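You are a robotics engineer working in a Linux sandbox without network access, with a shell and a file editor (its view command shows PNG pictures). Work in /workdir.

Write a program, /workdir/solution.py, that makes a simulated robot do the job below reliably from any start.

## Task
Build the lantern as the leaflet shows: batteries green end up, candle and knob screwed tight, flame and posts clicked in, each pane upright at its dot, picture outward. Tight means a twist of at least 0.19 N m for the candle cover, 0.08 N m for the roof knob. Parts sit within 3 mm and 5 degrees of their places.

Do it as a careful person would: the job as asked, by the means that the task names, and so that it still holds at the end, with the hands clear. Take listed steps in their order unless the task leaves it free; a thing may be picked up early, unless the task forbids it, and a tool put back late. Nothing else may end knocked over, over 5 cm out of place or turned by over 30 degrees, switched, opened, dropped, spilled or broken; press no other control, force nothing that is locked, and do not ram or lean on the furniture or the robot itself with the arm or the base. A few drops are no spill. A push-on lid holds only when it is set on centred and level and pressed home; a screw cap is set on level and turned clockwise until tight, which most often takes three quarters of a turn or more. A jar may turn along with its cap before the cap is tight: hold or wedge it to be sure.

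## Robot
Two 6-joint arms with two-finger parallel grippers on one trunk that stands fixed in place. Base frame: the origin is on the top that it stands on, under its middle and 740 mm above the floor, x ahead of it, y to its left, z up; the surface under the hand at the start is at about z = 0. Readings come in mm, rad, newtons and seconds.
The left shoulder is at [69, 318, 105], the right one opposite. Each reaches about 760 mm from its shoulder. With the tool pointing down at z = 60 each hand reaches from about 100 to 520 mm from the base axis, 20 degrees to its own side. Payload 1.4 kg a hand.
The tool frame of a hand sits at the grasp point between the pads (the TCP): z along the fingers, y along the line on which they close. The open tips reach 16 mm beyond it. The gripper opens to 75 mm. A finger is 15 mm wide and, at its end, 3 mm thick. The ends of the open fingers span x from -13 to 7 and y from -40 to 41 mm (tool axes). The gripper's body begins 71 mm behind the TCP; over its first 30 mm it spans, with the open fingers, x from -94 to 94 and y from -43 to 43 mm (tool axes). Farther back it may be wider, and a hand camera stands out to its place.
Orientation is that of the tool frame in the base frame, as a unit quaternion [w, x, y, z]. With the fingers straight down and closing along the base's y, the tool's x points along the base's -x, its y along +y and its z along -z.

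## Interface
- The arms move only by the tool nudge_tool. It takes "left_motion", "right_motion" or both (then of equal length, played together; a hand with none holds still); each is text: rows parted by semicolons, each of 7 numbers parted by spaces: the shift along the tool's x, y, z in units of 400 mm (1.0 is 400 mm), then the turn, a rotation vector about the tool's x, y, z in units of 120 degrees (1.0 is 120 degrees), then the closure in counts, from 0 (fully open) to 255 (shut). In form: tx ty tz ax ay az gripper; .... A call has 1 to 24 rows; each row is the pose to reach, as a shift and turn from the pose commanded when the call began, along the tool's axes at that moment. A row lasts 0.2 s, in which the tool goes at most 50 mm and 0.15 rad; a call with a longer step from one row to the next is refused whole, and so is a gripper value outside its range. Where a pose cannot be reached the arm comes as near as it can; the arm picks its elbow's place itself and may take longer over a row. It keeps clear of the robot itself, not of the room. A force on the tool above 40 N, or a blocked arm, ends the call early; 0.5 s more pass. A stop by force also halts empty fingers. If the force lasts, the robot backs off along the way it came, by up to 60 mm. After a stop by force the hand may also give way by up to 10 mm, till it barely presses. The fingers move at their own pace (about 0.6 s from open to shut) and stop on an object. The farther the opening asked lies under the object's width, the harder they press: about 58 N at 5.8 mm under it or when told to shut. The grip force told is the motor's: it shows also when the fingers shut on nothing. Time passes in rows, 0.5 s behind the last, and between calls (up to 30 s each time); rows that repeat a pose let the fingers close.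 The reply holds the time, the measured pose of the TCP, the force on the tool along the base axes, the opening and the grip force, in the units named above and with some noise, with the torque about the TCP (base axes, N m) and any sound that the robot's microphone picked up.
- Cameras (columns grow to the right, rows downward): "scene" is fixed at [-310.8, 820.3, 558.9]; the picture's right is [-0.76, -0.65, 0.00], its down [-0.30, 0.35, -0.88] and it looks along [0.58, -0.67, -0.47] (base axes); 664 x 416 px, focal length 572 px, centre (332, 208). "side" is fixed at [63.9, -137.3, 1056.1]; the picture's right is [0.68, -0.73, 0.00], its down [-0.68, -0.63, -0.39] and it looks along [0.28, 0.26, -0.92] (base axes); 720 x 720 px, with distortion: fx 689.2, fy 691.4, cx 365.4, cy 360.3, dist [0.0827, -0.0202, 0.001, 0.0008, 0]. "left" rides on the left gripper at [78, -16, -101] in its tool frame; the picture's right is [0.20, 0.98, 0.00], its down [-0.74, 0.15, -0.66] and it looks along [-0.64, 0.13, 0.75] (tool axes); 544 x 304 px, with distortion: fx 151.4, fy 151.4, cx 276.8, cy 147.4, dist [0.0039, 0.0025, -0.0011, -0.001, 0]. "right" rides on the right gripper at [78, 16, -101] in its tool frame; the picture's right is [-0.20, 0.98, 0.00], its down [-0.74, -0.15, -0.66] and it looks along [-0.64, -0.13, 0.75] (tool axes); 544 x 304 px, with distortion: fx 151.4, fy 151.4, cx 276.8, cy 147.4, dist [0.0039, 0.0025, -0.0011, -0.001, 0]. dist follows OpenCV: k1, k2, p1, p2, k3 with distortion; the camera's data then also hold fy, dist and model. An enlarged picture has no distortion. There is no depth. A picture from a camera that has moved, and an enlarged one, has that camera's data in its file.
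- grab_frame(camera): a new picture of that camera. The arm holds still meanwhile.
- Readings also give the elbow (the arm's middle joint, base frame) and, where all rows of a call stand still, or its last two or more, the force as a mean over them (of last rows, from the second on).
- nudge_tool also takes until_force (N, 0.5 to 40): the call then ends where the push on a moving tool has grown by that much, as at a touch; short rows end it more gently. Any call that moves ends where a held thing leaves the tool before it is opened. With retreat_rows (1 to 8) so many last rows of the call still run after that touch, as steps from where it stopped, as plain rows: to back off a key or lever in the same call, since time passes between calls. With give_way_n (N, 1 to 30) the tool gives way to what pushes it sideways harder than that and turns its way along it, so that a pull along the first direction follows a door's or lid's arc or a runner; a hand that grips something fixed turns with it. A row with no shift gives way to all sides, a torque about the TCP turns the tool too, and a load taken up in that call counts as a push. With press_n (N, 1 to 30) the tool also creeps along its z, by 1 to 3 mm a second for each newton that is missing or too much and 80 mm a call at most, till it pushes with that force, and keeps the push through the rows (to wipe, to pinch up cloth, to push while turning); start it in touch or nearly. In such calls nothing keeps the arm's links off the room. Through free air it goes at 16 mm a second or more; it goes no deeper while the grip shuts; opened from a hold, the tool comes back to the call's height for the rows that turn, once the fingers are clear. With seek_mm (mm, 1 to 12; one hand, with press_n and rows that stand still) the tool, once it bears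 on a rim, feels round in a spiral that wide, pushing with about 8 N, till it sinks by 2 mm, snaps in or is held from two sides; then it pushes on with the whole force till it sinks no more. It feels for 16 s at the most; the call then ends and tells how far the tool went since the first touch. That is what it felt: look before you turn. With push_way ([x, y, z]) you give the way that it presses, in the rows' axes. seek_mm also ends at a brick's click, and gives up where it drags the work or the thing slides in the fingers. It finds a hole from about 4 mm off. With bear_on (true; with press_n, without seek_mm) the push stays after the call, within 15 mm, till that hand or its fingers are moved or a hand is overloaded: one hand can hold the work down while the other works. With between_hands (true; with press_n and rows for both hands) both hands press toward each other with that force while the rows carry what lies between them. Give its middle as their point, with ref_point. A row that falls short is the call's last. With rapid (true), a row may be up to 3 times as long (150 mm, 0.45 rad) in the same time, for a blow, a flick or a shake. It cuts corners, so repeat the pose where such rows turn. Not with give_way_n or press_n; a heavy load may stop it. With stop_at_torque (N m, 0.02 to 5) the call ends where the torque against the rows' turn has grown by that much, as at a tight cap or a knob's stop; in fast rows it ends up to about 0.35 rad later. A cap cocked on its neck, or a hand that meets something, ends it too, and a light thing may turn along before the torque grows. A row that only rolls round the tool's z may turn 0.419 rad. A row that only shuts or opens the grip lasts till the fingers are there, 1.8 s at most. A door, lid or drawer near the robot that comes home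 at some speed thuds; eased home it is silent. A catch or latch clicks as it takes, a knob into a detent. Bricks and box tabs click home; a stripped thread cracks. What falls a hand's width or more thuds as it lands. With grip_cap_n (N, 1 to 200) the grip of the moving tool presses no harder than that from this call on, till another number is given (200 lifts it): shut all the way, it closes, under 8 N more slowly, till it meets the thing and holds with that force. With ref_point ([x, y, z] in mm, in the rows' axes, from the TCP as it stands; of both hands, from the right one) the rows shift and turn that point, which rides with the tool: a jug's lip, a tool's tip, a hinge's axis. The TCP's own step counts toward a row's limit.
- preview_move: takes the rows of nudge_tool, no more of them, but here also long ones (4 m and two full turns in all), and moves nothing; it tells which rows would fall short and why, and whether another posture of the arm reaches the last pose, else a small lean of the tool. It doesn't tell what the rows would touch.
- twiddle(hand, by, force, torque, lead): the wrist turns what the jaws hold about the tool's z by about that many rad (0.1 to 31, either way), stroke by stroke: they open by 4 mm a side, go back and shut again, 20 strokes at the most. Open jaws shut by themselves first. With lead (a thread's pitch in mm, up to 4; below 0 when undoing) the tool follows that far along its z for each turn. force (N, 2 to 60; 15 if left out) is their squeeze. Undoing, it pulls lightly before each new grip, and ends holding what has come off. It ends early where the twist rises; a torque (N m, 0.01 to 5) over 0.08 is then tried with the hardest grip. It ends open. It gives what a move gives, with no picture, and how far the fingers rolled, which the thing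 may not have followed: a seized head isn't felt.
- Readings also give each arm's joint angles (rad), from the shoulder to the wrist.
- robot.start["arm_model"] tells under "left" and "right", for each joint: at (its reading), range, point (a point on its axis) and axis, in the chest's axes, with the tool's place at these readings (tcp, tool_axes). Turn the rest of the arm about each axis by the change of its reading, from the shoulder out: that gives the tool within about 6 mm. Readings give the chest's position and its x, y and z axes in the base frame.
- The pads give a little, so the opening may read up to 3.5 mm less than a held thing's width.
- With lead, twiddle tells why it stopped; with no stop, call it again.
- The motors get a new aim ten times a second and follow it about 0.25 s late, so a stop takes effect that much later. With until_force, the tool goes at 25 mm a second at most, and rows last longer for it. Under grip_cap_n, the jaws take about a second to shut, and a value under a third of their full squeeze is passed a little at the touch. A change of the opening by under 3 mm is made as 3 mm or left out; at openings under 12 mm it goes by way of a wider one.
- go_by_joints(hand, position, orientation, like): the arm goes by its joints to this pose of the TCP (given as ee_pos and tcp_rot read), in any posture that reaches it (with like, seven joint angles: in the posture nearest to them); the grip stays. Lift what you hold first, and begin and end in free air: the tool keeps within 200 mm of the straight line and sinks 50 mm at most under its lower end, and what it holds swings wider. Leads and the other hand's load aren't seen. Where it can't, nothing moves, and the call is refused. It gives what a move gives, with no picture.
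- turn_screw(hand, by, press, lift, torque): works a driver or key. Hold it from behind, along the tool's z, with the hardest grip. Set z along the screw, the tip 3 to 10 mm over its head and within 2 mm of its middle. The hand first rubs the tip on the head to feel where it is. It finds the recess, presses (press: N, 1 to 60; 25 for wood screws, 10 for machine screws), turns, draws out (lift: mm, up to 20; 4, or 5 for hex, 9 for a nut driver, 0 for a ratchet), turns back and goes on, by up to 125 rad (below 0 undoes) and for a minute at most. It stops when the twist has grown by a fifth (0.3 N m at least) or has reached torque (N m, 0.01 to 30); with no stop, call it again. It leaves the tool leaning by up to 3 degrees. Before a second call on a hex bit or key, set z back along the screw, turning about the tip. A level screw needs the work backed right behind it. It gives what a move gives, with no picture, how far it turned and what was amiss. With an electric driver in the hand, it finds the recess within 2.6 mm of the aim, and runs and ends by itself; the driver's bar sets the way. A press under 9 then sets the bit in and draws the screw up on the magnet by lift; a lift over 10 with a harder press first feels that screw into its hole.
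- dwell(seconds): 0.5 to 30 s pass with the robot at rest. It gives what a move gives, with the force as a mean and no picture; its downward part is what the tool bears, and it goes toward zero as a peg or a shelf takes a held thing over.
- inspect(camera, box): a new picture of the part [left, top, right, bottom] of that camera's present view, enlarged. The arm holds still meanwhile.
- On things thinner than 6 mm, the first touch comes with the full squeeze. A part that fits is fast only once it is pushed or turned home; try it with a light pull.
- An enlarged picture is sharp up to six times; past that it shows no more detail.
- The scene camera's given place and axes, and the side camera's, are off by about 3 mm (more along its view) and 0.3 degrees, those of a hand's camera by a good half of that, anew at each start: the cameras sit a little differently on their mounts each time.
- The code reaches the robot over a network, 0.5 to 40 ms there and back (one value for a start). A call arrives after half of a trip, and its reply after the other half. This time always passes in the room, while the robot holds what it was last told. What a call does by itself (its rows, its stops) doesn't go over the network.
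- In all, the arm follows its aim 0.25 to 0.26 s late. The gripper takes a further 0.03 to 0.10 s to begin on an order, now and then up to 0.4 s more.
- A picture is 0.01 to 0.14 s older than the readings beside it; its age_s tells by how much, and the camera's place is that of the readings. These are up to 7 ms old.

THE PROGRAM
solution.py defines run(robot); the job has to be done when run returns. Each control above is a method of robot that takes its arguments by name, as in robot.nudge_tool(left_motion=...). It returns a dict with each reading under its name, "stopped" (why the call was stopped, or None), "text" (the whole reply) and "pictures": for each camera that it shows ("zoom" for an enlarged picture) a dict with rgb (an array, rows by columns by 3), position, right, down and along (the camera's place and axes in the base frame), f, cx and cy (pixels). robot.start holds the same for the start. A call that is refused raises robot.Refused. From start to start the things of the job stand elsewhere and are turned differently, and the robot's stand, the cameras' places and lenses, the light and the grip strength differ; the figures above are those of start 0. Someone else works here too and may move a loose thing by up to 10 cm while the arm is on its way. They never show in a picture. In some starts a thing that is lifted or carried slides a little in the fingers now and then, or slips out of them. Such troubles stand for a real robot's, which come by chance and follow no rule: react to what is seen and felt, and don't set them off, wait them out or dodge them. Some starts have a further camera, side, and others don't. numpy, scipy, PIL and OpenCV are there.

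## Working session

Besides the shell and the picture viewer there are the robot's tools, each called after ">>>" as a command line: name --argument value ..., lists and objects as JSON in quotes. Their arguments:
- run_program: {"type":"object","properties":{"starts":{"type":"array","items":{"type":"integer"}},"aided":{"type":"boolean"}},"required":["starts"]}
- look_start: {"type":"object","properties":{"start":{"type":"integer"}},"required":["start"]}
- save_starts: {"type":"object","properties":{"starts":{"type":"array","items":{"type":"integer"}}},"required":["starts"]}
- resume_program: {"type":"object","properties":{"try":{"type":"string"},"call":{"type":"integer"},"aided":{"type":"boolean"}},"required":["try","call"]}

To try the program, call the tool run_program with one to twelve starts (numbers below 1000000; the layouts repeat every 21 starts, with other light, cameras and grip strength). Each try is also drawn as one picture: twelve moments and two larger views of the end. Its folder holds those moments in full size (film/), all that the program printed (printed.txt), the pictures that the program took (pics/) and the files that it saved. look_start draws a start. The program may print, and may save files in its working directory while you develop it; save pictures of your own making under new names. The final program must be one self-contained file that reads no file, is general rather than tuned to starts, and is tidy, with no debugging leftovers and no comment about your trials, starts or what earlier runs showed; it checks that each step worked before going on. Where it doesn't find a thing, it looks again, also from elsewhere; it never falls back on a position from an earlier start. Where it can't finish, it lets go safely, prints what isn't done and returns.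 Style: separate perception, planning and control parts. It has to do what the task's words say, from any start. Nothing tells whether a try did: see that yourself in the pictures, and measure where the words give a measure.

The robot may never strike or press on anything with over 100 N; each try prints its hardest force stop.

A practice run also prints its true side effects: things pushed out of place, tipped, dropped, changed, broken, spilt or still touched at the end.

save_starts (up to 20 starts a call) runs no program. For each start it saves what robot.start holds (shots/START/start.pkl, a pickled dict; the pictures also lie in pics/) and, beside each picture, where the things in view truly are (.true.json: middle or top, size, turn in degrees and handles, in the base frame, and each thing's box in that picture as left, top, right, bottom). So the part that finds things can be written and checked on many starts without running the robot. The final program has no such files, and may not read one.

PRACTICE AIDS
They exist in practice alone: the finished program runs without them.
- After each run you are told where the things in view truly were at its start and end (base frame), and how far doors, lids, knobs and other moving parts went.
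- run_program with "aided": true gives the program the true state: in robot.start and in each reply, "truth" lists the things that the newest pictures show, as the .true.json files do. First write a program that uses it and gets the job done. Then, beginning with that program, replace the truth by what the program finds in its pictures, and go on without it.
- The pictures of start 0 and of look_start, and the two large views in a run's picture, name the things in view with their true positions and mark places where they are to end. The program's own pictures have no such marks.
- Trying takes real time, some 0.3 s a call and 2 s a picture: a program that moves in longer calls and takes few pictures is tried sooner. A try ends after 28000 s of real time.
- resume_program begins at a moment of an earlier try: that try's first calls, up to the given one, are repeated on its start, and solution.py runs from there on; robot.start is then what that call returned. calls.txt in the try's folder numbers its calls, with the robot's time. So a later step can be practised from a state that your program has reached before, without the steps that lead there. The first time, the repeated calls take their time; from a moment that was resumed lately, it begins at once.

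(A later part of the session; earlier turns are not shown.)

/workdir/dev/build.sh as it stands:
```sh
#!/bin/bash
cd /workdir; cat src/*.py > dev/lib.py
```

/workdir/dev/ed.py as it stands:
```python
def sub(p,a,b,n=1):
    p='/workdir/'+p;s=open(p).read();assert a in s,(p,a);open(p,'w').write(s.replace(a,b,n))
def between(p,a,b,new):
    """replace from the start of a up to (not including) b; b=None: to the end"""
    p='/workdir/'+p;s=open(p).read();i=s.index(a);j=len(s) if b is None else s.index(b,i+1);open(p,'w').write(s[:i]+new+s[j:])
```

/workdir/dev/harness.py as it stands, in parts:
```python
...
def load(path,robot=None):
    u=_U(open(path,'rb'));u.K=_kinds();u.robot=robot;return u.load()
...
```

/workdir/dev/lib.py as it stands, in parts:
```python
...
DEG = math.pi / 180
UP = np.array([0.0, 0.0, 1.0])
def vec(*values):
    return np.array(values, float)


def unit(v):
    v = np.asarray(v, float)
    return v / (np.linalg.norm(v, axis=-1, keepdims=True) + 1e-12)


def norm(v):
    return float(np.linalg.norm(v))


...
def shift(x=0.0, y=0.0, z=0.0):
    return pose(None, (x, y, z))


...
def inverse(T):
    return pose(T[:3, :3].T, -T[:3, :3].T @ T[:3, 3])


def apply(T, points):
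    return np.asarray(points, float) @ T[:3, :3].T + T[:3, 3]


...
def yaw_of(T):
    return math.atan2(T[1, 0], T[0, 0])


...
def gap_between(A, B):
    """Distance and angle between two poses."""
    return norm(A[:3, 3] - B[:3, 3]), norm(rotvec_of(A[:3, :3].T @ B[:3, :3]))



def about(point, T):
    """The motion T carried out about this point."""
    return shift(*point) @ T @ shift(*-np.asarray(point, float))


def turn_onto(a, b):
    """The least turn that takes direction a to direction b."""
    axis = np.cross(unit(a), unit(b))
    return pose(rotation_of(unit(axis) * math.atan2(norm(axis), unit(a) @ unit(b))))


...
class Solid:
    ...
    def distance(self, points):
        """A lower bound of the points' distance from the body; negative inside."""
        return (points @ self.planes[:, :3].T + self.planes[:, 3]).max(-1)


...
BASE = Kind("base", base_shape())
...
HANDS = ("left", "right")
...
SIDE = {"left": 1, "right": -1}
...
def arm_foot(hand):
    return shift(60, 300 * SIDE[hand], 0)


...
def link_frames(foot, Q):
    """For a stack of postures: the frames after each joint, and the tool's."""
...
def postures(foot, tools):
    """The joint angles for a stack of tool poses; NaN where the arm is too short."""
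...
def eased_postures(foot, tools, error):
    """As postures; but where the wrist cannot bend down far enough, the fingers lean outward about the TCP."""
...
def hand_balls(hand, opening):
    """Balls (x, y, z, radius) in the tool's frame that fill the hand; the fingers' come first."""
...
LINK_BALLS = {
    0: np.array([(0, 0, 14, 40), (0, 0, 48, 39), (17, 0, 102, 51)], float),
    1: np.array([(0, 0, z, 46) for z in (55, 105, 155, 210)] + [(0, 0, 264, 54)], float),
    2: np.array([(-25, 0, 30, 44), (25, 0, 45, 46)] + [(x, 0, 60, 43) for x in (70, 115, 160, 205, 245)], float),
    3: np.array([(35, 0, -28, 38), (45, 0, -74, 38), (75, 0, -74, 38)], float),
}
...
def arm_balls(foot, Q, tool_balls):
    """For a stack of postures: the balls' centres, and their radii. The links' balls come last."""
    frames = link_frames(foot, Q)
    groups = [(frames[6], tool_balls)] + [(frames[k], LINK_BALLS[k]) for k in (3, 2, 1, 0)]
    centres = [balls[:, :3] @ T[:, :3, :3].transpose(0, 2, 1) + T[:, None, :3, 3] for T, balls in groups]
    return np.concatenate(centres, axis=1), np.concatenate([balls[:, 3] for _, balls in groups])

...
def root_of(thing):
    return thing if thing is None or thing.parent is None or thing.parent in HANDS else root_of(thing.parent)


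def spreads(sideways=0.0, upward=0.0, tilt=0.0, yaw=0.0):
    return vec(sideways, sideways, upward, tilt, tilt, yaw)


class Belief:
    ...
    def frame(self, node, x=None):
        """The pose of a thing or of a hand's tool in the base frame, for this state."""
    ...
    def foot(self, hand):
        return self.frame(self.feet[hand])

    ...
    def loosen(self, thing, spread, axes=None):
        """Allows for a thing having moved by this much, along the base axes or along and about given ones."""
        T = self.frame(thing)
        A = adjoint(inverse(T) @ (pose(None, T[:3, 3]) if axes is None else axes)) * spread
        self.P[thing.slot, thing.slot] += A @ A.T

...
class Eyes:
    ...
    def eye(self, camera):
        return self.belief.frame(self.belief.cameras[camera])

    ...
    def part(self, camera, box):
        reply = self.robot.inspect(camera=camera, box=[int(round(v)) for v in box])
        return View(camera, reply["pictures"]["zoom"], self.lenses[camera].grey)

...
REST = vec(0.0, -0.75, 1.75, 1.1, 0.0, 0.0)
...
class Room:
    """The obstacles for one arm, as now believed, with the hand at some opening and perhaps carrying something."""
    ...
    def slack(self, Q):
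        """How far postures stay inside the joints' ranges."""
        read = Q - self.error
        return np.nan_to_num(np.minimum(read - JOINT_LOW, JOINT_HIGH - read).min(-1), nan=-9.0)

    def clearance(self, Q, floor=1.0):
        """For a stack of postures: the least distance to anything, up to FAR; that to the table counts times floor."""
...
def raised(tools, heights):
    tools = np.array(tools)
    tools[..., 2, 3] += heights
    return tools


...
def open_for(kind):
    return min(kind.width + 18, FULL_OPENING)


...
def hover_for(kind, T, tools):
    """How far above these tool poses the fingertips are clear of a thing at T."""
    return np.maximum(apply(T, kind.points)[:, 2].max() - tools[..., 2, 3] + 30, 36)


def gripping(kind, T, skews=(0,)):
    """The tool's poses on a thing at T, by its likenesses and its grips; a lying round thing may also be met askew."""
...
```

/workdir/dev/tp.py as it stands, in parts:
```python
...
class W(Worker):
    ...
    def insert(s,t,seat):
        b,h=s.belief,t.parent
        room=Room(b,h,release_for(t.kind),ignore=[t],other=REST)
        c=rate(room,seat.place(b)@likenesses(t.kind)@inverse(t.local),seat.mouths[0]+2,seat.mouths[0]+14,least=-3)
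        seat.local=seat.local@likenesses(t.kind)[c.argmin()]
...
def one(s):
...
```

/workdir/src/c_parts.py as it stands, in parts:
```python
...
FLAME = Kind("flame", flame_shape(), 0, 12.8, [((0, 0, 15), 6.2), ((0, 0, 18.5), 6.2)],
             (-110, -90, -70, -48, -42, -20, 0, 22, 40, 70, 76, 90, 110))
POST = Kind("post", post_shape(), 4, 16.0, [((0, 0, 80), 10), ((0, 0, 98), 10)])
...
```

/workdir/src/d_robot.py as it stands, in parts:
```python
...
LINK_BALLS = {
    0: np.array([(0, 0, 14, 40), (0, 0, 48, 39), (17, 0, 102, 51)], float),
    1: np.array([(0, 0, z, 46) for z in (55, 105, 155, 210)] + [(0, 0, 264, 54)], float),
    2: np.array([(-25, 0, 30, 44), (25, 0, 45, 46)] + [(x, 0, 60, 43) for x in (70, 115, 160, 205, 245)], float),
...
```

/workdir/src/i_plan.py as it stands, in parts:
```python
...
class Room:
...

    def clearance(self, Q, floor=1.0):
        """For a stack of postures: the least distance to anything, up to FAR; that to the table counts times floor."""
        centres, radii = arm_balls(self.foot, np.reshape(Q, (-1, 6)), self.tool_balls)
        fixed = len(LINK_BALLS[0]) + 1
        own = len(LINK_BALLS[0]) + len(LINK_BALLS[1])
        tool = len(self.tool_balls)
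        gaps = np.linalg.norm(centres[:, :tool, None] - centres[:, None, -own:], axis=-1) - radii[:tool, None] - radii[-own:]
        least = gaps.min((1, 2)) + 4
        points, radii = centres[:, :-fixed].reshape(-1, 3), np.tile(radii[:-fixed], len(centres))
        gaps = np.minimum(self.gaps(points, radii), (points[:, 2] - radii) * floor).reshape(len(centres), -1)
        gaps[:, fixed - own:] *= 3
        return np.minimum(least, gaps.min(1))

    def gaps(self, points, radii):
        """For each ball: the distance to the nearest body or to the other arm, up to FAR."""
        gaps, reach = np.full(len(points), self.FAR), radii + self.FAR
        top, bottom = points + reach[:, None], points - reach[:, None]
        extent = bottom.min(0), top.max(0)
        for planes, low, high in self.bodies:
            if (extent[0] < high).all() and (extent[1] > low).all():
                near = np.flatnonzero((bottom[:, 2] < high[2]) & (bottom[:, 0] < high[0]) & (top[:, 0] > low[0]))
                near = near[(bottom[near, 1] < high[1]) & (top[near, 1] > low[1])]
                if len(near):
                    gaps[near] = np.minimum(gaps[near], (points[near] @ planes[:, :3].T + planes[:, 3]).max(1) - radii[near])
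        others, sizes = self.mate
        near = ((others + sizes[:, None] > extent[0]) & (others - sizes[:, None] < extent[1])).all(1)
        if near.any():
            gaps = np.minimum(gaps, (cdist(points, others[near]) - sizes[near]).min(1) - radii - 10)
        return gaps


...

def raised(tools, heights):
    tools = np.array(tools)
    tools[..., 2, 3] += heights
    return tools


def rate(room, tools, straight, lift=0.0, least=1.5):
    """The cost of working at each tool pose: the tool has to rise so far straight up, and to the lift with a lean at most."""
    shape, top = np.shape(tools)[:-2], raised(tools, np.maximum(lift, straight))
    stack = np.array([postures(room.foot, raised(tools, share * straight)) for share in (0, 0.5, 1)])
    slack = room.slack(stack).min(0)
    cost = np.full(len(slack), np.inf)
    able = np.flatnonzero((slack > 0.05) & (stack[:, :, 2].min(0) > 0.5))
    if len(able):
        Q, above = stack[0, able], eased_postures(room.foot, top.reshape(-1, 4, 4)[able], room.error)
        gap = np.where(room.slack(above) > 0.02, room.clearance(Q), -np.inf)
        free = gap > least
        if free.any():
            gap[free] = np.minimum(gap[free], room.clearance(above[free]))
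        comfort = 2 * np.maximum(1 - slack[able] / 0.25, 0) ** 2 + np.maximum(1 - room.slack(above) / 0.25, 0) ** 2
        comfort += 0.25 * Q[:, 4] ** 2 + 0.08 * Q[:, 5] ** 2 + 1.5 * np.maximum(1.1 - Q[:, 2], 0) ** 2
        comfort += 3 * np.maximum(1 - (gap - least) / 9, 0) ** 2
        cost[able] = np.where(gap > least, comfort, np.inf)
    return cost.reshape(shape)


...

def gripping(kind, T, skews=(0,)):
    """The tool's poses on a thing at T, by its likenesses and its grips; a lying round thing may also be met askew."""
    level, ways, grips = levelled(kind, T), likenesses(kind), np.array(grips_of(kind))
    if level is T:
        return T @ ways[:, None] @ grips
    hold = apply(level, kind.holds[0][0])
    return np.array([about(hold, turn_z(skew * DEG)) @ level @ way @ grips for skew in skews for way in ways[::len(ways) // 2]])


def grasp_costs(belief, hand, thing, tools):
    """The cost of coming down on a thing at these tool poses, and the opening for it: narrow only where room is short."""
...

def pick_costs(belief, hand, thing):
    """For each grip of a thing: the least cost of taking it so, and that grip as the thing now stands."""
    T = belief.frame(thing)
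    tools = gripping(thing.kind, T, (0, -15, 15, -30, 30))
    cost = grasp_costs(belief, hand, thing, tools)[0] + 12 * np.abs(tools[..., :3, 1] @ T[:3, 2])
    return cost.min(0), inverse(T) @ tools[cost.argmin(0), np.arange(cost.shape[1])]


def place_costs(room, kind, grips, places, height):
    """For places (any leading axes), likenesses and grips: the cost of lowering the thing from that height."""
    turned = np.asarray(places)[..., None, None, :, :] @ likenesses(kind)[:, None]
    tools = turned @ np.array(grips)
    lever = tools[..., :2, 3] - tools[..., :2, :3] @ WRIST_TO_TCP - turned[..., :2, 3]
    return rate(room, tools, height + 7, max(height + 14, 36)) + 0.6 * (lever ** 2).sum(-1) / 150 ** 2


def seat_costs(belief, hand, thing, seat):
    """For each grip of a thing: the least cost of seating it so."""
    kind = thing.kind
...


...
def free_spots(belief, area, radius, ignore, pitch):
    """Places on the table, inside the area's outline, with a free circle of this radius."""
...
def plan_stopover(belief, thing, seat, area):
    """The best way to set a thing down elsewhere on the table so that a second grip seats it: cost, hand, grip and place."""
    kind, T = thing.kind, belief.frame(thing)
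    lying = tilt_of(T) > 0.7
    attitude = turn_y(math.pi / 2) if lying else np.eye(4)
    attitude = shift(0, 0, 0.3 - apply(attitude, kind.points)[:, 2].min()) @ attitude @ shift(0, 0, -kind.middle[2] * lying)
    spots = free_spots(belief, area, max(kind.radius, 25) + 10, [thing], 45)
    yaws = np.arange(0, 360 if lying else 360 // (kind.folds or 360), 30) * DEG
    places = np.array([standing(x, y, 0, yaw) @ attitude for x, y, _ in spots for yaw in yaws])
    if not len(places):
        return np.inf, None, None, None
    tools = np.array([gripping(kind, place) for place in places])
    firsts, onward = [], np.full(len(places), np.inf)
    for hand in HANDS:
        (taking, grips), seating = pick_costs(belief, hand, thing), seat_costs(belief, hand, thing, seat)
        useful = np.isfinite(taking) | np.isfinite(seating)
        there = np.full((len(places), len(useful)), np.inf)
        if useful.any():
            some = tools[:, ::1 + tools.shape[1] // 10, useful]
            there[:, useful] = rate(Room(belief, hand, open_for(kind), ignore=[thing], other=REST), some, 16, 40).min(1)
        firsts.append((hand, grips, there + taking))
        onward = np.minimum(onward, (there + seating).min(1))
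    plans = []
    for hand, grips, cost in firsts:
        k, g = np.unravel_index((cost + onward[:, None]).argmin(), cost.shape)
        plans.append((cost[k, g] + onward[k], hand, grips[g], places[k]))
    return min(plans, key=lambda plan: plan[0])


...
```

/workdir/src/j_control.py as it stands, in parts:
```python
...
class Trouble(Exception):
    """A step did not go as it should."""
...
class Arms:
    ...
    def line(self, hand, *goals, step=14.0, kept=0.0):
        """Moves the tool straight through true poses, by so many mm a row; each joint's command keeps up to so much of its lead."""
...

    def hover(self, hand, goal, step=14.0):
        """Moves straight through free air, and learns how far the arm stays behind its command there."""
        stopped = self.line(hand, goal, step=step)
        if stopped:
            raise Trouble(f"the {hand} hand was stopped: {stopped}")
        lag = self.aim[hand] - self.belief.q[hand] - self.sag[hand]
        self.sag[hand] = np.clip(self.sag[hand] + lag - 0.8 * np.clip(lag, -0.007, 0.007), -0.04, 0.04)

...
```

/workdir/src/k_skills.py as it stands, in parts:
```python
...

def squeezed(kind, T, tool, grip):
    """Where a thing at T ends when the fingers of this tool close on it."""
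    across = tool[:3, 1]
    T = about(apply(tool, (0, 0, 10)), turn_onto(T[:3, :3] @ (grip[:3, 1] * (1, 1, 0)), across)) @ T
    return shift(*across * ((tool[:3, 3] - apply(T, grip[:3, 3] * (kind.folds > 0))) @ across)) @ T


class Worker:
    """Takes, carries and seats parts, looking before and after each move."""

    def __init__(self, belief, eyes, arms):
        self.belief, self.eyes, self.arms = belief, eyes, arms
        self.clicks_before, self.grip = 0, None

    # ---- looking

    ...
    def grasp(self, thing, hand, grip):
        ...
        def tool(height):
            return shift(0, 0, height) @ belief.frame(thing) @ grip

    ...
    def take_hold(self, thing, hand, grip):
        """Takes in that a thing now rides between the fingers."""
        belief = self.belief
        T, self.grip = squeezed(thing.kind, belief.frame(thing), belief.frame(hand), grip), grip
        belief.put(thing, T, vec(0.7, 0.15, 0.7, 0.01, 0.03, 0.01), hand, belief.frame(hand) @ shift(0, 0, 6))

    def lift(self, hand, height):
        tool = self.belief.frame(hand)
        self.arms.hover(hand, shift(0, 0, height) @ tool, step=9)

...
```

```bash
cd /tmp/w && cat > /tmp/t8.py <<'EOF'
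import sys;sys.path.insert(0,'/workdir/dev')
import tp
from tp import *
np.set_printoptions(precision=2,suppress=True,linewidth=200)
def parts(b,h,room,Q):
    c,r=arm_balls(room.foot,Q[None],room.tool_balls);c=c[0];fixed=4;own=8;tool=len(room.tool_balls)
    out={'self':(np.linalg.norm(c[:tool,None]-c[None,-own:],axis=-1)-r[:tool,None]-r[-own:]).min()+4,'table':(c[:-fixed,2]-r[:-fixed]).min(),'mate':(cdist(c[:-fixed],room.mate[0])-room.mate[1]-r[:-fixed,None]).min()-10}
    for n,T,s in [(f'fix{i}',np.eye(4),s) for i,s in enumerate(b.fixtures)]+[(t.kind.name,b.frame(t),s) for t in b.things for s in t.kind.shape.solids]:
        d=s.distance(apply(inverse(T),c[:-fixed]))-r[:-fixed];k=d.argmin()
        if d[k]<out.get(n,99): out[n]=d[k]
    return {k:round(float(v),1) for k,v in out.items() if v<3}
def hook(j,th,seat):
    b=j.belief;T=b.frame(th);k=th.kind
    old=k.tilts;k.tilts=range(-140,141,5)
    sk=(0,-15,15,-30,30,-40,40)
    for h in HANDS:
      for other in (REST,REST+vec(-1.2*SIDE[h],0,0,0,0,0)):
        room=Room(b,h,open_for(th.kind),other=other);tools=gripping(th.kind,T,sk);sh=tools.shape[:2];tools=tools.reshape(-1,4,4);lift=hover_for(th.kind,T,tools)
        Q=postures(room.foot,tools);U=eased_postures(room.foot,raised(tools,lift),room.error);sl=np.minimum(room.slack(Q),room.slack(U)+.03)
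        g0,g1=room.clearance(np.nan_to_num(Q)),room.clearance(np.nan_to_num(U));gap=np.minimum(g0,g1+3);score=np.minimum((sl-.05)*60,gap-1.5)
        for i in np.argsort(-score)[:5]:
            l,g=np.unravel_index(i,sh)
            if score[i]>-12: print(' ',h,other[0],f'lik{l} hold{g//len(k.tilts)} tilt{k.tilts[g%len(k.tilts)]} slack{sl[i]:.2f} gap{g0[i]:.1f} {g1[i]:.1f}',Q[i],parts(b,h,room,Q[i]),parts(b,h,room,U[i]))
    k.tilts=old
tp.HOOK=hook
for s in sys.argv[1:]: tp.one(int(s))
EOF
OMP_NUM_THREADS=1 python3 /tmp/t8.py 113 120 | cut -c1-200
```

```text
  right 0.0 lik13 hold0 tilt75 slack0.32 gap-6.1 -8.5 [ 0.42 -0.32  2.63  1.08  0.13 -0.51] {'self': -6.1, 'table': 1.6} {'self': -8.5}
  right 0.0 lik9 hold1 tilt85 slack0.34 gap-6.8 -8.9 [ 0.23 -0.49  2.66  1.07  0.04 -0.53] {'self': -6.8, 'table': 2.5} {'self': -8.9}
  right 0.0 lik13 hold1 tilt80 slack0.33 gap-6.4 -9.9 [ 0.38 -0.42  2.65  1.07  0.09 -0.55] {'self': -6.4, 'table': 2.0} {'self': -9.9}
  right 0.0 lik13 hold1 tilt75 slack0.33 gap-7.4 -5.8 [ 0.43 -0.3   2.63  1.07  0.12 -0.49] {'self': -7.4, 'table': 1.6} {'self': -5.8}
  right 0.0 lik13 hold0 tilt80 slack0.32 gap-9.0 -12.4 [ 0.36 -0.43  2.66  1.08  0.09 -0.57] {'self': -9.0, 'table': 2.0} {'self': -12.4}
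  right 1.2 lik13 hold0 tilt75 slack0.32 gap-6.1 -8.5 [ 0.42 -0.32  2.63  1.08  0.13 -0.51] {'self': -6.1, 'table': 1.6} {'self': -8.5}
  right 1.2 lik9 hold1 tilt85 slack0.34 gap-6.8 -8.9 [ 0.23 -0.49  2.66  1.07  0.04 -0.53] {'self': -6.8, 'table': 2.5} {'self': -8.9}
  right 1.2 lik13 hold1 tilt80 slack0.33 gap-6.4 -9.9 [ 0.38 -0.42  2.65  1.07  0.09 -0.55] {'self': -6.4, 'table': 2.0} {'self': -9.9}
  right 1.2 lik13 hold1 tilt75 slack0.33 gap-7.4 -5.8 [ 0.43 -0.3   2.63  1.07  0.12 -0.49] {'self': -7.4, 'table': 1.6} {'self': -5.8}
  right 1.2 lik13 hold0 tilt80 slack0.32 gap-9.0 -12.4 [ 0.36 -0.43  2.66  1.08  0.09 -0.57] {'self': -9.0, 'table': 2.0} {'self': -12.4}
113 L 8 cpu4 batR0.1 batR0.8 batR0.3 canR0.1 flaLinf [inf,inf] !!Trouble('no way to bring the flame to its seat') at[ 123.4  -318.66    6.1 ] pick[(inf), (inf)] seat[(0.7), (0.2)] posL0.2 posL0.2 posL
  right 0.0 lik21 hold0 tilt-45 slack0.06 gap1.0 -2.6 [-0.63  0.26  2.31  1.37 -0.11  0.13] {'self': 1.0, 'fix6': 1.7} {'self': -2.6}
  right 0.0 lik21 hold0 tilt-25 slack0.10 gap0.8 -3.0 [-0.59 -0.12  2.42  1.29 -0.08  0.19] {'self': 0.8} {'self': -3.0}
  right 0.0 lik21 hold0 tilt-40 slack0.07 gap0.2 -3.0 [-0.63  0.17  2.33  1.34 -0.1   0.14] {'self': 0.2} {'self': -3.0}
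  right 0.0 lik21 hold0 tilt-30 slack0.09 gap0.1 -3.1 [-0.61 -0.02  2.39  1.3  -0.09  0.17] {'self': 0.1} {'self': -3.1}
  right 0.0 lik21 hold0 tilt-35 slack0.07 gap-0.1 -3.4 [-0.62  0.08  2.36  1.32 -0.09  0.16] {'self': -0.1} {'self': -3.4}
  right 1.2 lik21 hold0 tilt-45 slack0.06 gap1.0 -2.6 [-0.63  0.26  2.31  1.37 -0.11  0.13] {'self': 1.0, 'fix6': 1.7} {'self': -2.6}
  right 1.2 lik21 hold0 tilt-25 slack0.10 gap0.8 -3.0 [-0.59 -0.12  2.42  1.29 -0.08  0.19] {'self': 0.8} {'self': -3.0}
  right 1.2 lik21 hold0 tilt-40 slack0.07 gap0.2 -3.0 [-0.63  0.17  2.33  1.34 -0.1   0.14] {'self': 0.2} {'self': -3.0}
  right 1.2 lik21 hold0 tilt-30 slack0.09 gap0.1 -3.1 [-0.61 -0.02  2.39  1.3  -0.09  0.17] {'self': 0.1} {'self': -3.1}
  right 1.2 lik21 hold0 tilt-35 slack0.07 gap-0.1 -3.4 [-0.62  0.08  2.36  1.32 -0.09  0.16] {'self': -0.1} {'self': -3.4}
120 L 15 cpu4 batR0.1 batR0.5 batLinf [inf,inf] !!Trouble('no way to bring the battery to its seat') at[ 131.28 -321.14   -0.12] pick[(inf), (inf)] seat[(0.8), (0.7)] canR0.1 flaR4.9 [5.4,8.4] posL0.2
```

View /workdir/view/top113.png

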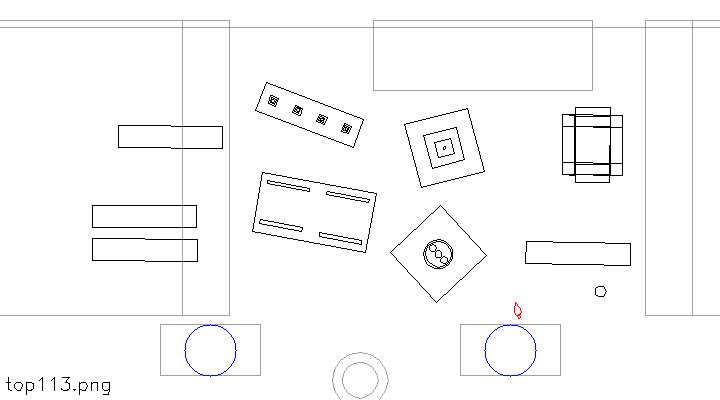

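```bash
cd /workdir && cat dev/exp_self.py && cat > /tmp/t9.py <<'EOF'
import sys,pickle;sys.path.insert(0,'/workdir/dev')
from lib import *
np.set_printoptions(precision=2,suppress=True,linewidth=200)
D=pickle.load(open('/workdir/runs/032_start113/self.pkl','rb'));print(len(D))
import collections
print(collections.Counter(d[2][:90] for d in D).most_common(6))
print(D[0][2],'\n',D[5][2])
EOF
python3 /tmp/t9.py
```

```text
import sys,pickle;sys.path.insert(0,'/workdir/dev')
from lib import *
import lib,harness
def run(robot):
    b=Belief(robot.start);arms=Arms(robot,b);h='right';F=arm_foot(h);rng=np.random.default_rng(0);D=[]
    arms.anchor(h);arms.follow(h,[b.posture(h)-vec(0,.5,0,0,0,0),REST],closure=0)
    arms.follow(h,[vec(0,-.1,1.7,1.1,0,0)],closure=150)
    own=len(LINK_BALLS[0])+len(LINK_BALLS[1]);tb=hand_balls(h,31)
    while len(D)<700:
        T=F@shift(rng.uniform(55,170),0,rng.uniform(8,110))@turn_z(rng.uniform(-2,2))@turn_y(rng.uniform(-.6,.8))@turn_x(rng.normal(0,.15))@DOWNWARD
        q=postures(F,T)[0]
        if not np.minimum(q-JOINT_LOW,JOINT_HIGH-q).min()>.03: continue
        c,r=arm_balls(F,q[None],tb);c=c[0];n=len(tb)
        g=(cdist(c[:n],c[-own:])-r[:n,None]-r[-own:]).min()
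        if not -45<g<25 or (c[:n,2]-r[:n]).min()<-3: continue
        back=inverse(tool_pose(F,arms.aim[h]))
        row="%.6f %.6f %.6f %.6f %.6f %.6f 150"%tuple(twist_of(back@T)/np.repeat([400,120*DEG],3))
        out=robot.preview_move(right_motion=row);D.append((q,g,out['text']))
    pickle.dump(D,open('self.pkl','wb'))
700
[('every row is in reach', 311), ("right hand would fall short: row 1 (row 1: the arm would meet the robot's body; short by 1", 92), ("right hand would fall short: row 1 (row 1: the arm would meet the robot's body; short by 2", 63), ("right hand would fall short: row 1 (row 1: the arm would meet the robot's body; short by 3", 55), ("right hand would fall short: row 1 (row 1: the arm would meet the robot's body; short by 5", 52), ("right hand would fall short: row 1 (row 1: the arm would meet the robot's body; short by 4", 50)]
right hand would fall short: row 1 (row 1: the arm would meet the robot's body; short by 42.0 mm and 0.07 rad; no clear posture reaches the last pose from here; it does with the tool turned by [0.262, 0.035, 0.052] rad about the base axes) 
 every row is in reach
```

```bash
cd /workdir && cat > /tmp/t9.py <<'EOF'
import sys,pickle;sys.path.insert(0,'/workdir/dev')
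from lib import *
np.set_printoptions(precision=0,suppress=True,linewidth=200)
D=pickle.load(open('/workdir/runs/032_start113/self.pkl','rb'))
Q=np.array([d[0] for d in D]);ok=np.array([d[2].startswith('every') for d in D]);h='right';F=arm_foot(h);tb=hand_balls(h,31);n=len(tb)
c,r=arm_balls(F,Q,tb);own=8
G=np.linalg.norm(c[:,:n,None]-c[:,None,-own:],axis=-1)-r[:n,None]-r[-own:]
g=G.min((1,2));pair=[np.unravel_index(x.argmin(),x.shape) for x in G]
import collections
by=collections.defaultdict(list)
for k,(a,b) in enumerate(pair): by[(tuple(tb[a].round().astype(int).tolist()),int(b))].append(k)
for key,ks in sorted(by.items(),key=lambda kv:-len(kv[1])):
    ks=np.array(ks);print(key,len(ks),'accepted',np.sort(g[ks][ok[ks]])[:6],'refused',np.sort(g[ks][~ok[ks]])[-6:])
print(np.vstack([LINK_BALLS[1],LINK_BALLS[0]]))
EOF
python3 /tmp/t9.py | head -45
```

```text
((87, 18, -111, 20), 0) 145 accepted [-12. -11.  -7.  -5.  -4.  -3.] refused [-6. -6. -5. -3. -1.  2.]
((87, 18, -111, 20), 1) 126 accepted [-16. -14. -14. -13. -12. -12.] refused [-13. -13. -11. -10.  -9.  -7.]
((-7, -27, -68, 16), 7) 92 accepted [-1. -0.  2.  3.  3.  4.] refused [-2. -2. -2. -2. -1.  0.]
((-7, 27, -68, 16), 7) 65 accepted [-1. -1.  0.  1.  1.  2.] refused [-4. -4. -2. -1.  2.  3.]
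((87, 18, -111, 20), 7) 53 accepted [-4. -3. -2. -1.  0.  1.] refused [-12. -12. -10.  -6.  -6.  -5.]
((-4, 27, -47, 11), 7) 24 accepted [-3. -3.  3.  4. 16. 21.] refused [-14. -12.  -8.  -7.  -5.  -3.]
((-4, -27, -47, 11), 7) 23 accepted [ 5.  6.  7. 10. 13. 15.] refused [-13.  -6.  -5.  -5.   1.   1.]
((-3, 25, -38, 10), 7) 18 accepted [ 3.  4.  4.  7.  8. 20.] refused [-28. -20. -17. -12.  -7.  -3.]
((55, 12, -116, 14), 7) 14 accepted [2.] refused [-27. -24. -21. -13.  -3.   0.]
((-33, 27, -68, 16), 7) 13 accepted [-5. -2. -1.  2. 12. 15.] refused [-27. -26. -17. -16. -11.  -0.]
((-3, -25, -38, 10), 7) 13 accepted [16. 21.] refused [-16. -14. -13.  -8.  -3.  -1.]
((-33, -27, -68, 16), 7) 11 accepted [ 3. 11. 23.] refused [-21. -15. -14. -13. -10.  -2.]
((-20, -27, -47, 11), 7) 10 accepted [ 8. 25.] refused [-25. -24. -18. -17.  -9.  -3.]
((87, 18, -111, 20), 2) 9 accepted [10. 15. 17. 21. 21. 21.] refused []
((0, 22, -27, 7), 7) 8 accepted [ 2. 20. 24.] refused [-23. -21. -16. -16.  -3.]
((0, -22, -27, 7), 7) 8 accepted [ 6. 11.] refused [-29. -19. -18. -17. -16.  -1.]
((20, 6, -120, 14), 7) 7 accepted [8.] refused [-39. -37. -35. -35. -28. -13.]
((2, -20, -17, 5), 7) 5 accepted [] refused [-21. -19. -17. -17. -10.]
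((4, -19, -2, 3), 7) 5 accepted [ 1. 23. 25.] refused [-20. -18.]
((-27, -25, -38, 10), 7) 4 accepted [15. 22.] refused [-42.  -7.]
((-20, 27, -47, 11), 7) 4 accepted [ 8. 10.] refused [-41. -38.]
((4, -18, 4, 3), 7) 4 accepted [ 1.  1. 17.] refused [-6.]
((-36, -27, -47, 11), 7) 3 accepted [-1.  3.] refused [-4.]
((-15, -25, -38, 10), 7) 3 accepted [21.] refused [-20. -17.]
((-10, -22, -27, 7), 7) 3 accepted [ 3. 12.] refused [-30.]
((-15, 25, -38, 10), 7) 2 accepted [20.] refused [-8.]
((5, -18, 10, 2), 7) 2 accepted [5.] refused [-8.]
((-44, 0, -105, 33), 7) 2 accepted [] refused [-44.  -5.]
((3, -19, -9, 4), 7) 2 accepted [] refused [-22. -14.]
((-27, 25, -38, 10), 7) 2 accepted [ 1. 10.] refused []
((4, 19, -2, 3), 7) 2 accepted [ 7. 12.] refused []
((4, 18, 4, 3), 7) 2 accepted [ 5. 22.] refused []
((-20, 22, -27, 7), 7) 2 accepted [9.] refused [-18.]
((3, 19, -9, 4), 7) 1 accepted [] refused [-9.]
((-40, 22, -27, 7), 7) 1 accepted [8.] refused []
((5, -17, 14, 2), 7) 1 accepted [25.] refused []
((-39, -25, -38, 10), 7) 1 accepted [9.] refused []
((-36, 27, -47, 11), 7) 1 accepted [] refused [-6.]
((-59, 27, -68, 16), 7) 1 accepted [0.] refused []
((5, 17, 14, 2), 7) 1 accepted [16.] refused []
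((-14, -18, 4, 3), 7) 1 accepted [18.] refused []
((-53, -27, -47, 11), 7) 1 accepted [5.] refused []
((55, 12, -116, 14), 0) 1 accepted [] refused [-43.]
((-20, -22, -27, 7), 7) 1 accepted [] refused [-14.]
((-26, 19, -9, 4), 7) 1 accepted [9.] refused []
```

```bash
cd /workdir && cat > /tmp/t10.py <<'EOF'
import sys,pickle;sys.path.insert(0,'/workdir/dev')
from lib import *
from scipy.optimize import minimize
np.set_printoptions(precision=1,suppress=True,linewidth=200)
D=pickle.load(open('/workdir/runs/032_start113/self.pkl','rb'))
Q=np.array([d[0] for d in D]);ok=np.array([d[2].startswith('every') for d in D]);h='right';F=arm_foot(h);tb=hand_balls(h,31);n=len(tb)
fr=link_frames(F,Q);H=tb[:,:3]@fr[6][:,:3,:3].transpose(0,2,1)+fr[6][:,None,:3,3]
H0=np.einsum('nji,nkj->nki',fr[0][:,:3,:3],H-fr[0][:,None,:3,3]);H1=np.einsum('nji,nkj->nki',fr[1][:,:3,:3],H-fr[1][:,None,:3,3])
cam=np.flatnonzero(tb[:,0]==87)[0]
def gap(p):
    rr=tb[:,3].copy();rr[cam]+=p[7]
    B0=[(0,0,14,40),(0,0,48,39),(p[0],0,p[1],p[2])];B1=[(0,0,52,p[3]),(0,0,80,p[4]),(0,0,108,p[5]),(0,0,140,p[6]),(0,0,175,p[6]),(0,0,210,42)]
    return np.minimum(np.min([np.linalg.norm(H0-b[:3],axis=-1)-b[3]-rr for b in B0],axis=(0,2)),np.min([np.linalg.norm(H1-b[:3],axis=-1)-b[3]-rr for b in B1],axis=(0,2)))
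p0=np.array([17,102,51,41,38,37,38,0.])
f=lambda p:np.logaddexp(0,-(2*ok-1)*gap(p)/1.5).sum()+((p-p0)**2).sum()/50
print(f(p0));r=minimize(f,p0,method='Powell');print(r.x,r.fun);g=gap(r.x);print(np.sort(g[ok])[:14],np.sort(g[~ok])[-14:])
EOF
python3 /tmp/t10.py
```

```text
91.8484531939127
[ 15.2 101.5  51.9  45.5  35.5  33.8  38.1  -4.4] 62.265181931038775
[-6.1 -5.5 -4.3 -2.7 -2.5 -2.  -1.2 -0.8 -0.4 -0.1 -0.1  0.1  0.6  0.7] [-0.6 -0.6 -0.1  0.   0.1  0.6  1.2  1.5  1.7  2.5  2.8  3.5  3.6  6.3]
```

```bash
cd /workdir && cat > /tmp/e4.py <<'EOF'
import sys;sys.path.insert(0,'/workdir/dev')
from ed import *
sub('src/d_robot.py','(17, 0, 102, 51)','(15, 0, 101, 51)')
sub('src/d_robot.py','''[(0, 0, z, 46) for z in (55, 105, 155, 210)] + [(0, 0, 264, 54)]''','''[(0, 0, 52, 41), (0, 0, 80, 31), (0, 0, 108, 30), (0, 0, 140, 34), (0, 0, 175, 38), (0, 0, 212, 44), (0, 0, 264, 54)]''')
between('src/i_plan.py','    def clearance(self','    def gaps(','''    def clearance(self, Q, floor=1.0):
        """For a stack of postures: the least distance to anything, up to FAR; that to the table counts times floor."""
        Q = np.reshape(Q, (-1, 6))
        centres, radii = arm_balls(self.foot, Q, self.tool_balls)
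        fixed = len(LINK_BALLS[0]) + 1
        points, radii = centres[:, :-fixed].reshape(-1, 3), np.tile(radii[:-fixed], len(Q))
        gaps = np.minimum(self.gaps(points, radii), (points[:, 2] - radii) * floor).reshape(len(Q), -1)
        gaps[:, 1 - len(LINK_BALLS[1]):] *= 3
        least, folded = gaps.min(1), Q[:, 2] > 1.4
        if folded.any():
            least[folded] = np.minimum(least[folded], self.own_gap(Q[folded]))
        return least

    def own_gap(self, Q):
        """How far the hand stays from its own shoulder and upper arm, as the robot's guard reckons it from its readings."""
        centres, radii = arm_balls(self.foot, Q - self.error, self.tool_balls)
        own, tool = len(LINK_BALLS[0]) + len(LINK_BALLS[1]), len(self.tool_balls)
        gaps = np.linalg.norm(centres[:, :tool, None] - centres[:, None, -own:], axis=-1) - radii[:tool, None] - radii[-own:]
        return gaps.min((1, 2)) + 1

''')
sub('src/c_parts.py','(-110, -90, -70, -48, -42, -20, 0, 22, 40, 70, 76, 90, 110)','(-110, -90, -70, -48, -42, -20, 0, 22, 40, 70, 76, 83, 90, 110)')
EOF
python3 /tmp/e4.py && dev/build.sh && cd /tmp/w && sed -i "s/fixed=4;own=8;tool=len(room.tool_balls)/fixed=4/; s/out={'self':(np.linalg.norm(c\[:tool,None\]-c\[None,-own:\],axis=-1)-r\[:tool,None\]-r\[-own:\]).min()+4,/out={'self':room.own_gap(Q[None])[0],/" /tmp/t8.py && cp /tmp/t8.py /workdir/dev/why.py && OMP_NUM_THREADS=1 python3 /tmp/t8.py 113 120 1 | cut -c1-200 | grep -v ' 1.2 lik'
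```

```text
  right 0.0 lik13 hold1 tilt80 slack0.33 gap0.7 -1.1 [ 0.38 -0.42  2.65  1.07  0.09 -0.55] {'self': 0.7, 'table': 2.0} {'self': -1.1}
  right 0.0 lik13 hold0 tilt80 slack0.32 gap-1.6 -3.7 [ 0.36 -0.43  2.66  1.08  0.09 -0.57] {'self': -1.6, 'table': 2.0} {'self': -3.7}
  right 0.0 lik13 hold0 tilt75 slack0.32 gap-3.0 0.4 [ 0.42 -0.32  2.63  1.08  0.13 -0.51] {'self': -3.0, 'table': 1.6} {'self': 0.4}
  right 0.0 lik13 hold1 tilt75 slack0.33 gap-4.1 2.3 [ 0.43 -0.3   2.63  1.07  0.12 -0.49] {'self': -4.1, 'table': 1.6} {'self': 2.3}
  right 0.0 lik9 hold0 tilt85 slack0.33 gap-4.2 -2.8 [ 0.22 -0.51  2.67  1.08  0.05 -0.54] {'self': -4.2, 'table': 2.5} {'self': -2.8}
113 L 8 cpu4 batR0.1 batR0.8 batR0.3 canR0.1 flaLinf [inf,inf] !!Trouble('no way to bring the flame to its seat') at[ 123.4  -318.66    6.1 ] pick[(inf), (inf)] seat[(0.7), (0.2)] posL0.2 posL0.2 posL
  right 0.0 lik22 hold0 tilt-45 slack0.06 gap3.1 -0.5 [-0.45  0.28  2.28  1.38 -0.05  0.07] {} {'self': -0.5}
  right 0.0 lik22 hold0 tilt-40 slack0.06 gap5.0 -0.9 [-0.45  0.19  2.31  1.35 -0.05  0.07] {} {'self': -0.9}
  right 0.0 lik22 hold0 tilt-35 slack0.07 gap3.7 -1.4 [-0.44  0.1   2.34  1.33 -0.05  0.08] {} {'self': -1.4}
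  right 0.0 lik23 hold0 tilt-40 slack0.06 gap0.4 0.3 [-0.27  0.2   2.31  1.35  0.    0.  ] {'self': 0.4} {'self': 0.3}
  right 0.0 lik22 hold0 tilt-30 slack0.09 gap0.1 -1.2 [-0.44  0.    2.37  1.31 -0.04  0.09] {'self': 0.1} {'self': -1.2}
120 L 15 cpu4 batR0.1 batR0.5 batLinf [inf,inf] !!Trouble('no way to bring the battery to its seat') at[ 131.28 -321.14   -0.12] pick[(inf), (inf)] seat[(0.8), (0.7)] canR0.1 flaR4.4 [4.9,8.1] posL0.2
  left 0.0 lik0 hold7 tilt5 slack0.18 gap9.2 13.6 [ 0.28 -0.11  2.09  1.11 -0.07 -1.19] {} {}
  left 0.0 lik0 hold2 tilt-5 slack0.18 gap9.2 13.6 [ 0.   -0.17  2.13  1.15 -0.09  1.68] {} {}
  left 0.0 lik0 hold1 tilt-5 slack0.18 gap9.2 13.6 [ 0.   -0.16  2.16  1.11 -0.09  1.68] {} {}
  left 0.0 lik0 hold11 tilt10 slack0.20 gap9.2 13.3 [ 0.27 -0.13  2.06  1.12 -0.16 -1.19] {} {}
  left 0.0 lik0 hold1 tilt-10 slack0.20 gap9.2 13.3 [-0.06 -0.16  2.18  1.09 -0.17  1.61] {} {}
  left -1.2 lik0 hold7 tilt5 slack0.18 gap9.2 13.6 [ 0.28 -0.11  2.09  1.11 -0.07 -1.19] {} {}
  left -1.2 lik0 hold2 tilt-5 slack0.18 gap9.2 13.6 [ 0.   -0.17  2.13  1.15 -0.09  1.68] {} {}
  left -1.2 lik0 hold1 tilt-5 slack0.18 gap9.2 13.6 [ 0.   -0.16  2.16  1.11 -0.09  1.68] {} {}
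  left -1.2 lik0 hold11 tilt10 slack0.20 gap9.2 13.3 [ 0.27 -0.13  2.06  1.12 -0.16 -1.19] {} {}
  left -1.2 lik0 hold1 tilt-10 slack0.20 gap9.2 13.3 [-0.06 -0.16  2.18  1.09 -0.17  1.61] {} {}
1 L 1 cpu4 batL0.1 batL0.5 batL0.6 canL0.2 flaL6.1 [7.1,8.1] posL0.2 posL0.1 posL0.4 posL0.3 girLinf [inf,inf] !!Trouble('no way to bring the giraffe pane to its seat') at[289.34 346.91   4.06] pick[(
```

```bash
cd /workdir && cat > /tmp/e5.py <<'EOF'
import sys;sys.path.insert(0,'/workdir/dev')
from ed import *
between('src/i_plan.py','def raised(','    slack = room.slack(stack)','''def raised(foot, tools, heights, straight=16.0):
    """Tool poses higher up; close to the arm's foot they slant away from it beyond the straight part."""
    tools, heights = np.array(tools), np.asarray(heights, float)[..., None]
    out, across = (tools[..., :3, 3] - foot[:3, 3]) * (1, 1, 0), tools[..., :3, 1]
    slant = unit(out) * np.clip((130 - np.linalg.norm(out, axis=-1, keepdims=True)) / 80, 0, 0.7)
    slant -= across * (slant * across).sum(-1, keepdims=True)
    tools[..., :3, 3] += heights * UP + np.maximum(heights - straight, 0) * slant
    return tools


def rate(room, tools, straight, lift=0.0, least=1.5):
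    """The cost of working at each tool pose: the tool has to rise so far straight up, and to the lift with a lean at most."""
    shape, top = np.shape(tools)[:-2], raised(room.foot, tools, np.maximum(lift, straight), straight)
    stack = np.array([postures(room.foot, shift(0, 0, share * straight) @ tools) for share in (0, 0.5, 1)])
''')
between('src/i_plan.py','def pick_costs','def place_costs','''def pick_costs(belief, hand, thing, skews=(0,)):
    """For each grip of a thing: the least cost of taking it so, and that grip as the thing now stands."""
    T = belief.frame(thing)
    tools = gripping(thing.kind, T, skews)
    cost = grasp_costs(belief, hand, thing, tools)[0] + 12 * np.abs(tools[..., :3, 1] @ T[:3, 2])
    return cost.min(0), inverse(T) @ tools[cost.argmin(0), np.arange(cost.shape[1])]


''')
sub('src/i_plan.py','(taking, grips), seating = pick_costs(belief, hand, thing), seat_costs','(taking, grips), seating = pick_costs(belief, hand, thing, SKEWS), seat_costs')
sub('src/i_plan.py','def gripping(kind','SKEWS = (0, -15, 15, -30, 30, -40, 40, -50, 50)\n\n\ndef gripping(kind')
sub('src/k_skills.py','''            return shift(0, 0, height) @ belief.frame(thing) @ grip''','''            return raised(belief.foot(hand), belief.frame(thing) @ grip, height)''')
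sub('src/k_skills.py','''        tool = self.belief.frame(hand)
        self.arms.hover(hand, shift(0, 0, height) @ tool, step=9)''','''        self.arms.hover(hand, *(raised(self.belief.foot(hand), self.belief.frame(hand), z) for z in (16, height)), step=9)''')
sub('src/j_control.py','def hover(self, hand, goal, step=14.0):','def hover(self, hand, *goals, step=14.0):')
between('src/j_control.py','        stopped = self.line(hand, goal, step=step)','        lag = self.aim','''        stopped = self.line(hand, *goals, step=step)
        if stopped == "out of reach" and gap_between(self.belief.frame(hand), goals[-1])[0] < 8:
            return
        if stopped:
            raise Trouble(f"the {hand} hand was stopped: {stopped}")
''')
between('src/k_skills.py','def squeezed','class Worker','''def squeezed(kind, T, tool, grip):
    """Where a thing at T ends when the fingers of this tool close on it; one that is met askew may stay half so."""
    across = tool[:3, 1]
    T = about(apply(tool, (0, 0, 10)), turn_onto(T[:3, :3] @ (grip[:3, 1] * (1, 1, 0.5)), across)) @ T
    middle = apply(T, grip[:3, 3] if kind.folds else kind.holds[0][0])
    return shift(*across * ((tool[:3, 3] - middle) @ across)) @ T


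''')
sub('src/k_skills.py','''0.01, 0.03, 0.01), hand, belief.frame(hand) @ shift(0, 0, 6))
''','''0.01, 0.03, 0.01), hand, belief.frame(hand) @ shift(0, 0, 6))
        belief.loosen(thing, abs(grip[2, 1]) * spreads(3, 0, 0, 0.5), shift(*apply(T, thing.kind.middle)))
''')
EOF
python3 /tmp/e5.py && dev/build.sh && cd /tmp/w && sed -i 's/sk=(0,-15,15,-30,30,-40,40)/sk=SKEWS/; s/raised(tools,lift)/raised(room.foot,tools,lift)/; s/for other in (REST,REST+vec(-1.2\*SIDE\[h\],0,0,0,0,0)):/for other in (REST,):/' /tmp/t8.py && cp /tmp/t8.py /workdir/dev/why.py && OMP_NUM_THREADS=1 python3 /tmp/t8.py 113 120 | cut -c1-200
cat > /tmp/t11.py <<'EOF'
import sys;sys.path.insert(0,'/workdir/dev')
import tp
from tp import *
np.set_printoptions(precision=2,suppress=True,linewidth=200)
def hook(j,th,seat):
    b=j.belief;print('base',b.frame(j.base)[:3,3],yaw_of(b.frame(j.base))/DEG)
    print(np.round(pick_costs(b,'left',th)[0].reshape(-1,7),1));print(np.round(seat_costs(b,'left',th,seat).reshape(-1,7),1))
    parts=[t for t in b.things if root_of(t) is j.base];print(free_spots(b,j.area,BASE.radius+4,parts,15)[:,:2])
tp.HOOK=hook;tp.one(1)
EOF
python3 /tmp/t11.py | cut -c1-200 | head -60
```

```text
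  right 0.0 lik13 hold1 tilt80 slack0.34 gap0.7 3.4 [ 0.38 -0.42  2.65  1.07  0.09 -0.55] {'self': 0.7, 'table': 2.0} {}
  right 0.0 lik17 hold1 tilt75 slack0.32 gap0.5 -0.1 [ 0.53 -0.35  2.65  1.08  0.14 -0.57] {'self': 0.5, 'table': 1.6, 'flame': 2.3} {'self': -0.1}
  right 0.0 lik17 hold0 tilt70 slack0.32 gap0.1 0.9 [ 0.57 -0.25  2.64  1.08  0.17 -0.52] {'self': 0.1, 'table': 1.2, 'flame': 1.4} {'self': 0.9}
  right 0.0 lik17 hold1 tilt70 slack0.32 gap-1.1 3.9 [ 0.58 -0.24  2.63  1.08  0.17 -0.5 ] {'self': -1.1, 'table': 1.2, 'flame': 2.1} {}
  right 0.0 lik13 hold0 tilt80 slack0.33 gap-1.6 0.9 [ 0.36 -0.43  2.66  1.08  0.09 -0.57] {'self': -1.6, 'table': 2.0} {'self': 0.9}
113 L 8 cpu4 batR0.1 batR0.8 batR0.3 canR0.1 flaLinf [inf,inf] !!Trouble('no way to bring the flame to its seat') at[ 123.4  -318.66    6.1 ] pick[(inf), (inf)] seat[(0.7), (0.2)] posL0.2 posL0.2 posL
120 L 15 cpu3 batR0.1 batR0.5 batR3.2 [inf,2.9] canR0.1 flaR4.4 [4.9,8.1] posL0.2 posL0.2 posL0.2 posL0.2 girL0.7 fisLinf [1.9,inf] SLIDE(8,75) fisL1.0 floLinf [2.5,inf] SLIDE(0,90) floL1.6 butLinf [1
base [234.51 183.02  -0.14] -8.585950668357752
[[1.3 2.2 inf inf inf inf inf]
 [1.3 2.2 inf inf inf inf inf]
 [1.3 2.2 inf inf inf inf inf]
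 [1.  1.7 inf inf inf inf inf]
 [1.  1.7 inf inf inf inf inf]
 [1.  1.7 inf inf inf inf inf]
 [0.5 inf inf inf inf inf inf]
 [0.3 0.9 inf inf inf inf inf]
 [0.3 0.3 2.2 inf inf inf inf]
 [0.6 inf inf inf inf inf inf]
 [0.3 0.9 inf inf inf inf inf]
 [0.3 0.3 2.1 inf inf inf inf]]
[[inf inf 3.5 inf inf inf inf]
 [inf inf 2.9 inf inf inf inf]
 [inf inf inf 2.4 inf inf inf]
 [inf inf 2.9 2.1 inf inf inf]
 [inf inf 2.9 0.7 0.8 inf inf]
 [inf inf inf 0.9 0.5 1.9 inf]
 [inf inf inf inf inf inf inf]
 [inf inf inf inf inf inf inf]
 [inf inf inf inf inf inf inf]
 [inf inf inf inf inf inf inf]
 [inf inf inf inf inf inf inf]
 [inf inf inf inf inf inf inf]]
[[175.51 104.63]
 [190.51 119.63]
 [205.51 119.63]
 [205.51 134.63]
 [220.51 134.63]
 [220.51 149.63]
 [220.51 164.63]
 [220.51 179.63]
 [235.51 134.63]
 [235.51 149.63]
 [235.51 164.63]
 [235.51 179.63]]
1 L 1 cpu5 batL0.1 batL0.5 batL0.6 canL0.2 flaL6.1 [7.1,8.1] posL0.2 posL0.1 posL0.4 posL0.3 girLinf [inf,inf] !!Trouble('no way to bring the giraffe pane to its seat') at[289.34 346.91   4.06] pick[(
```

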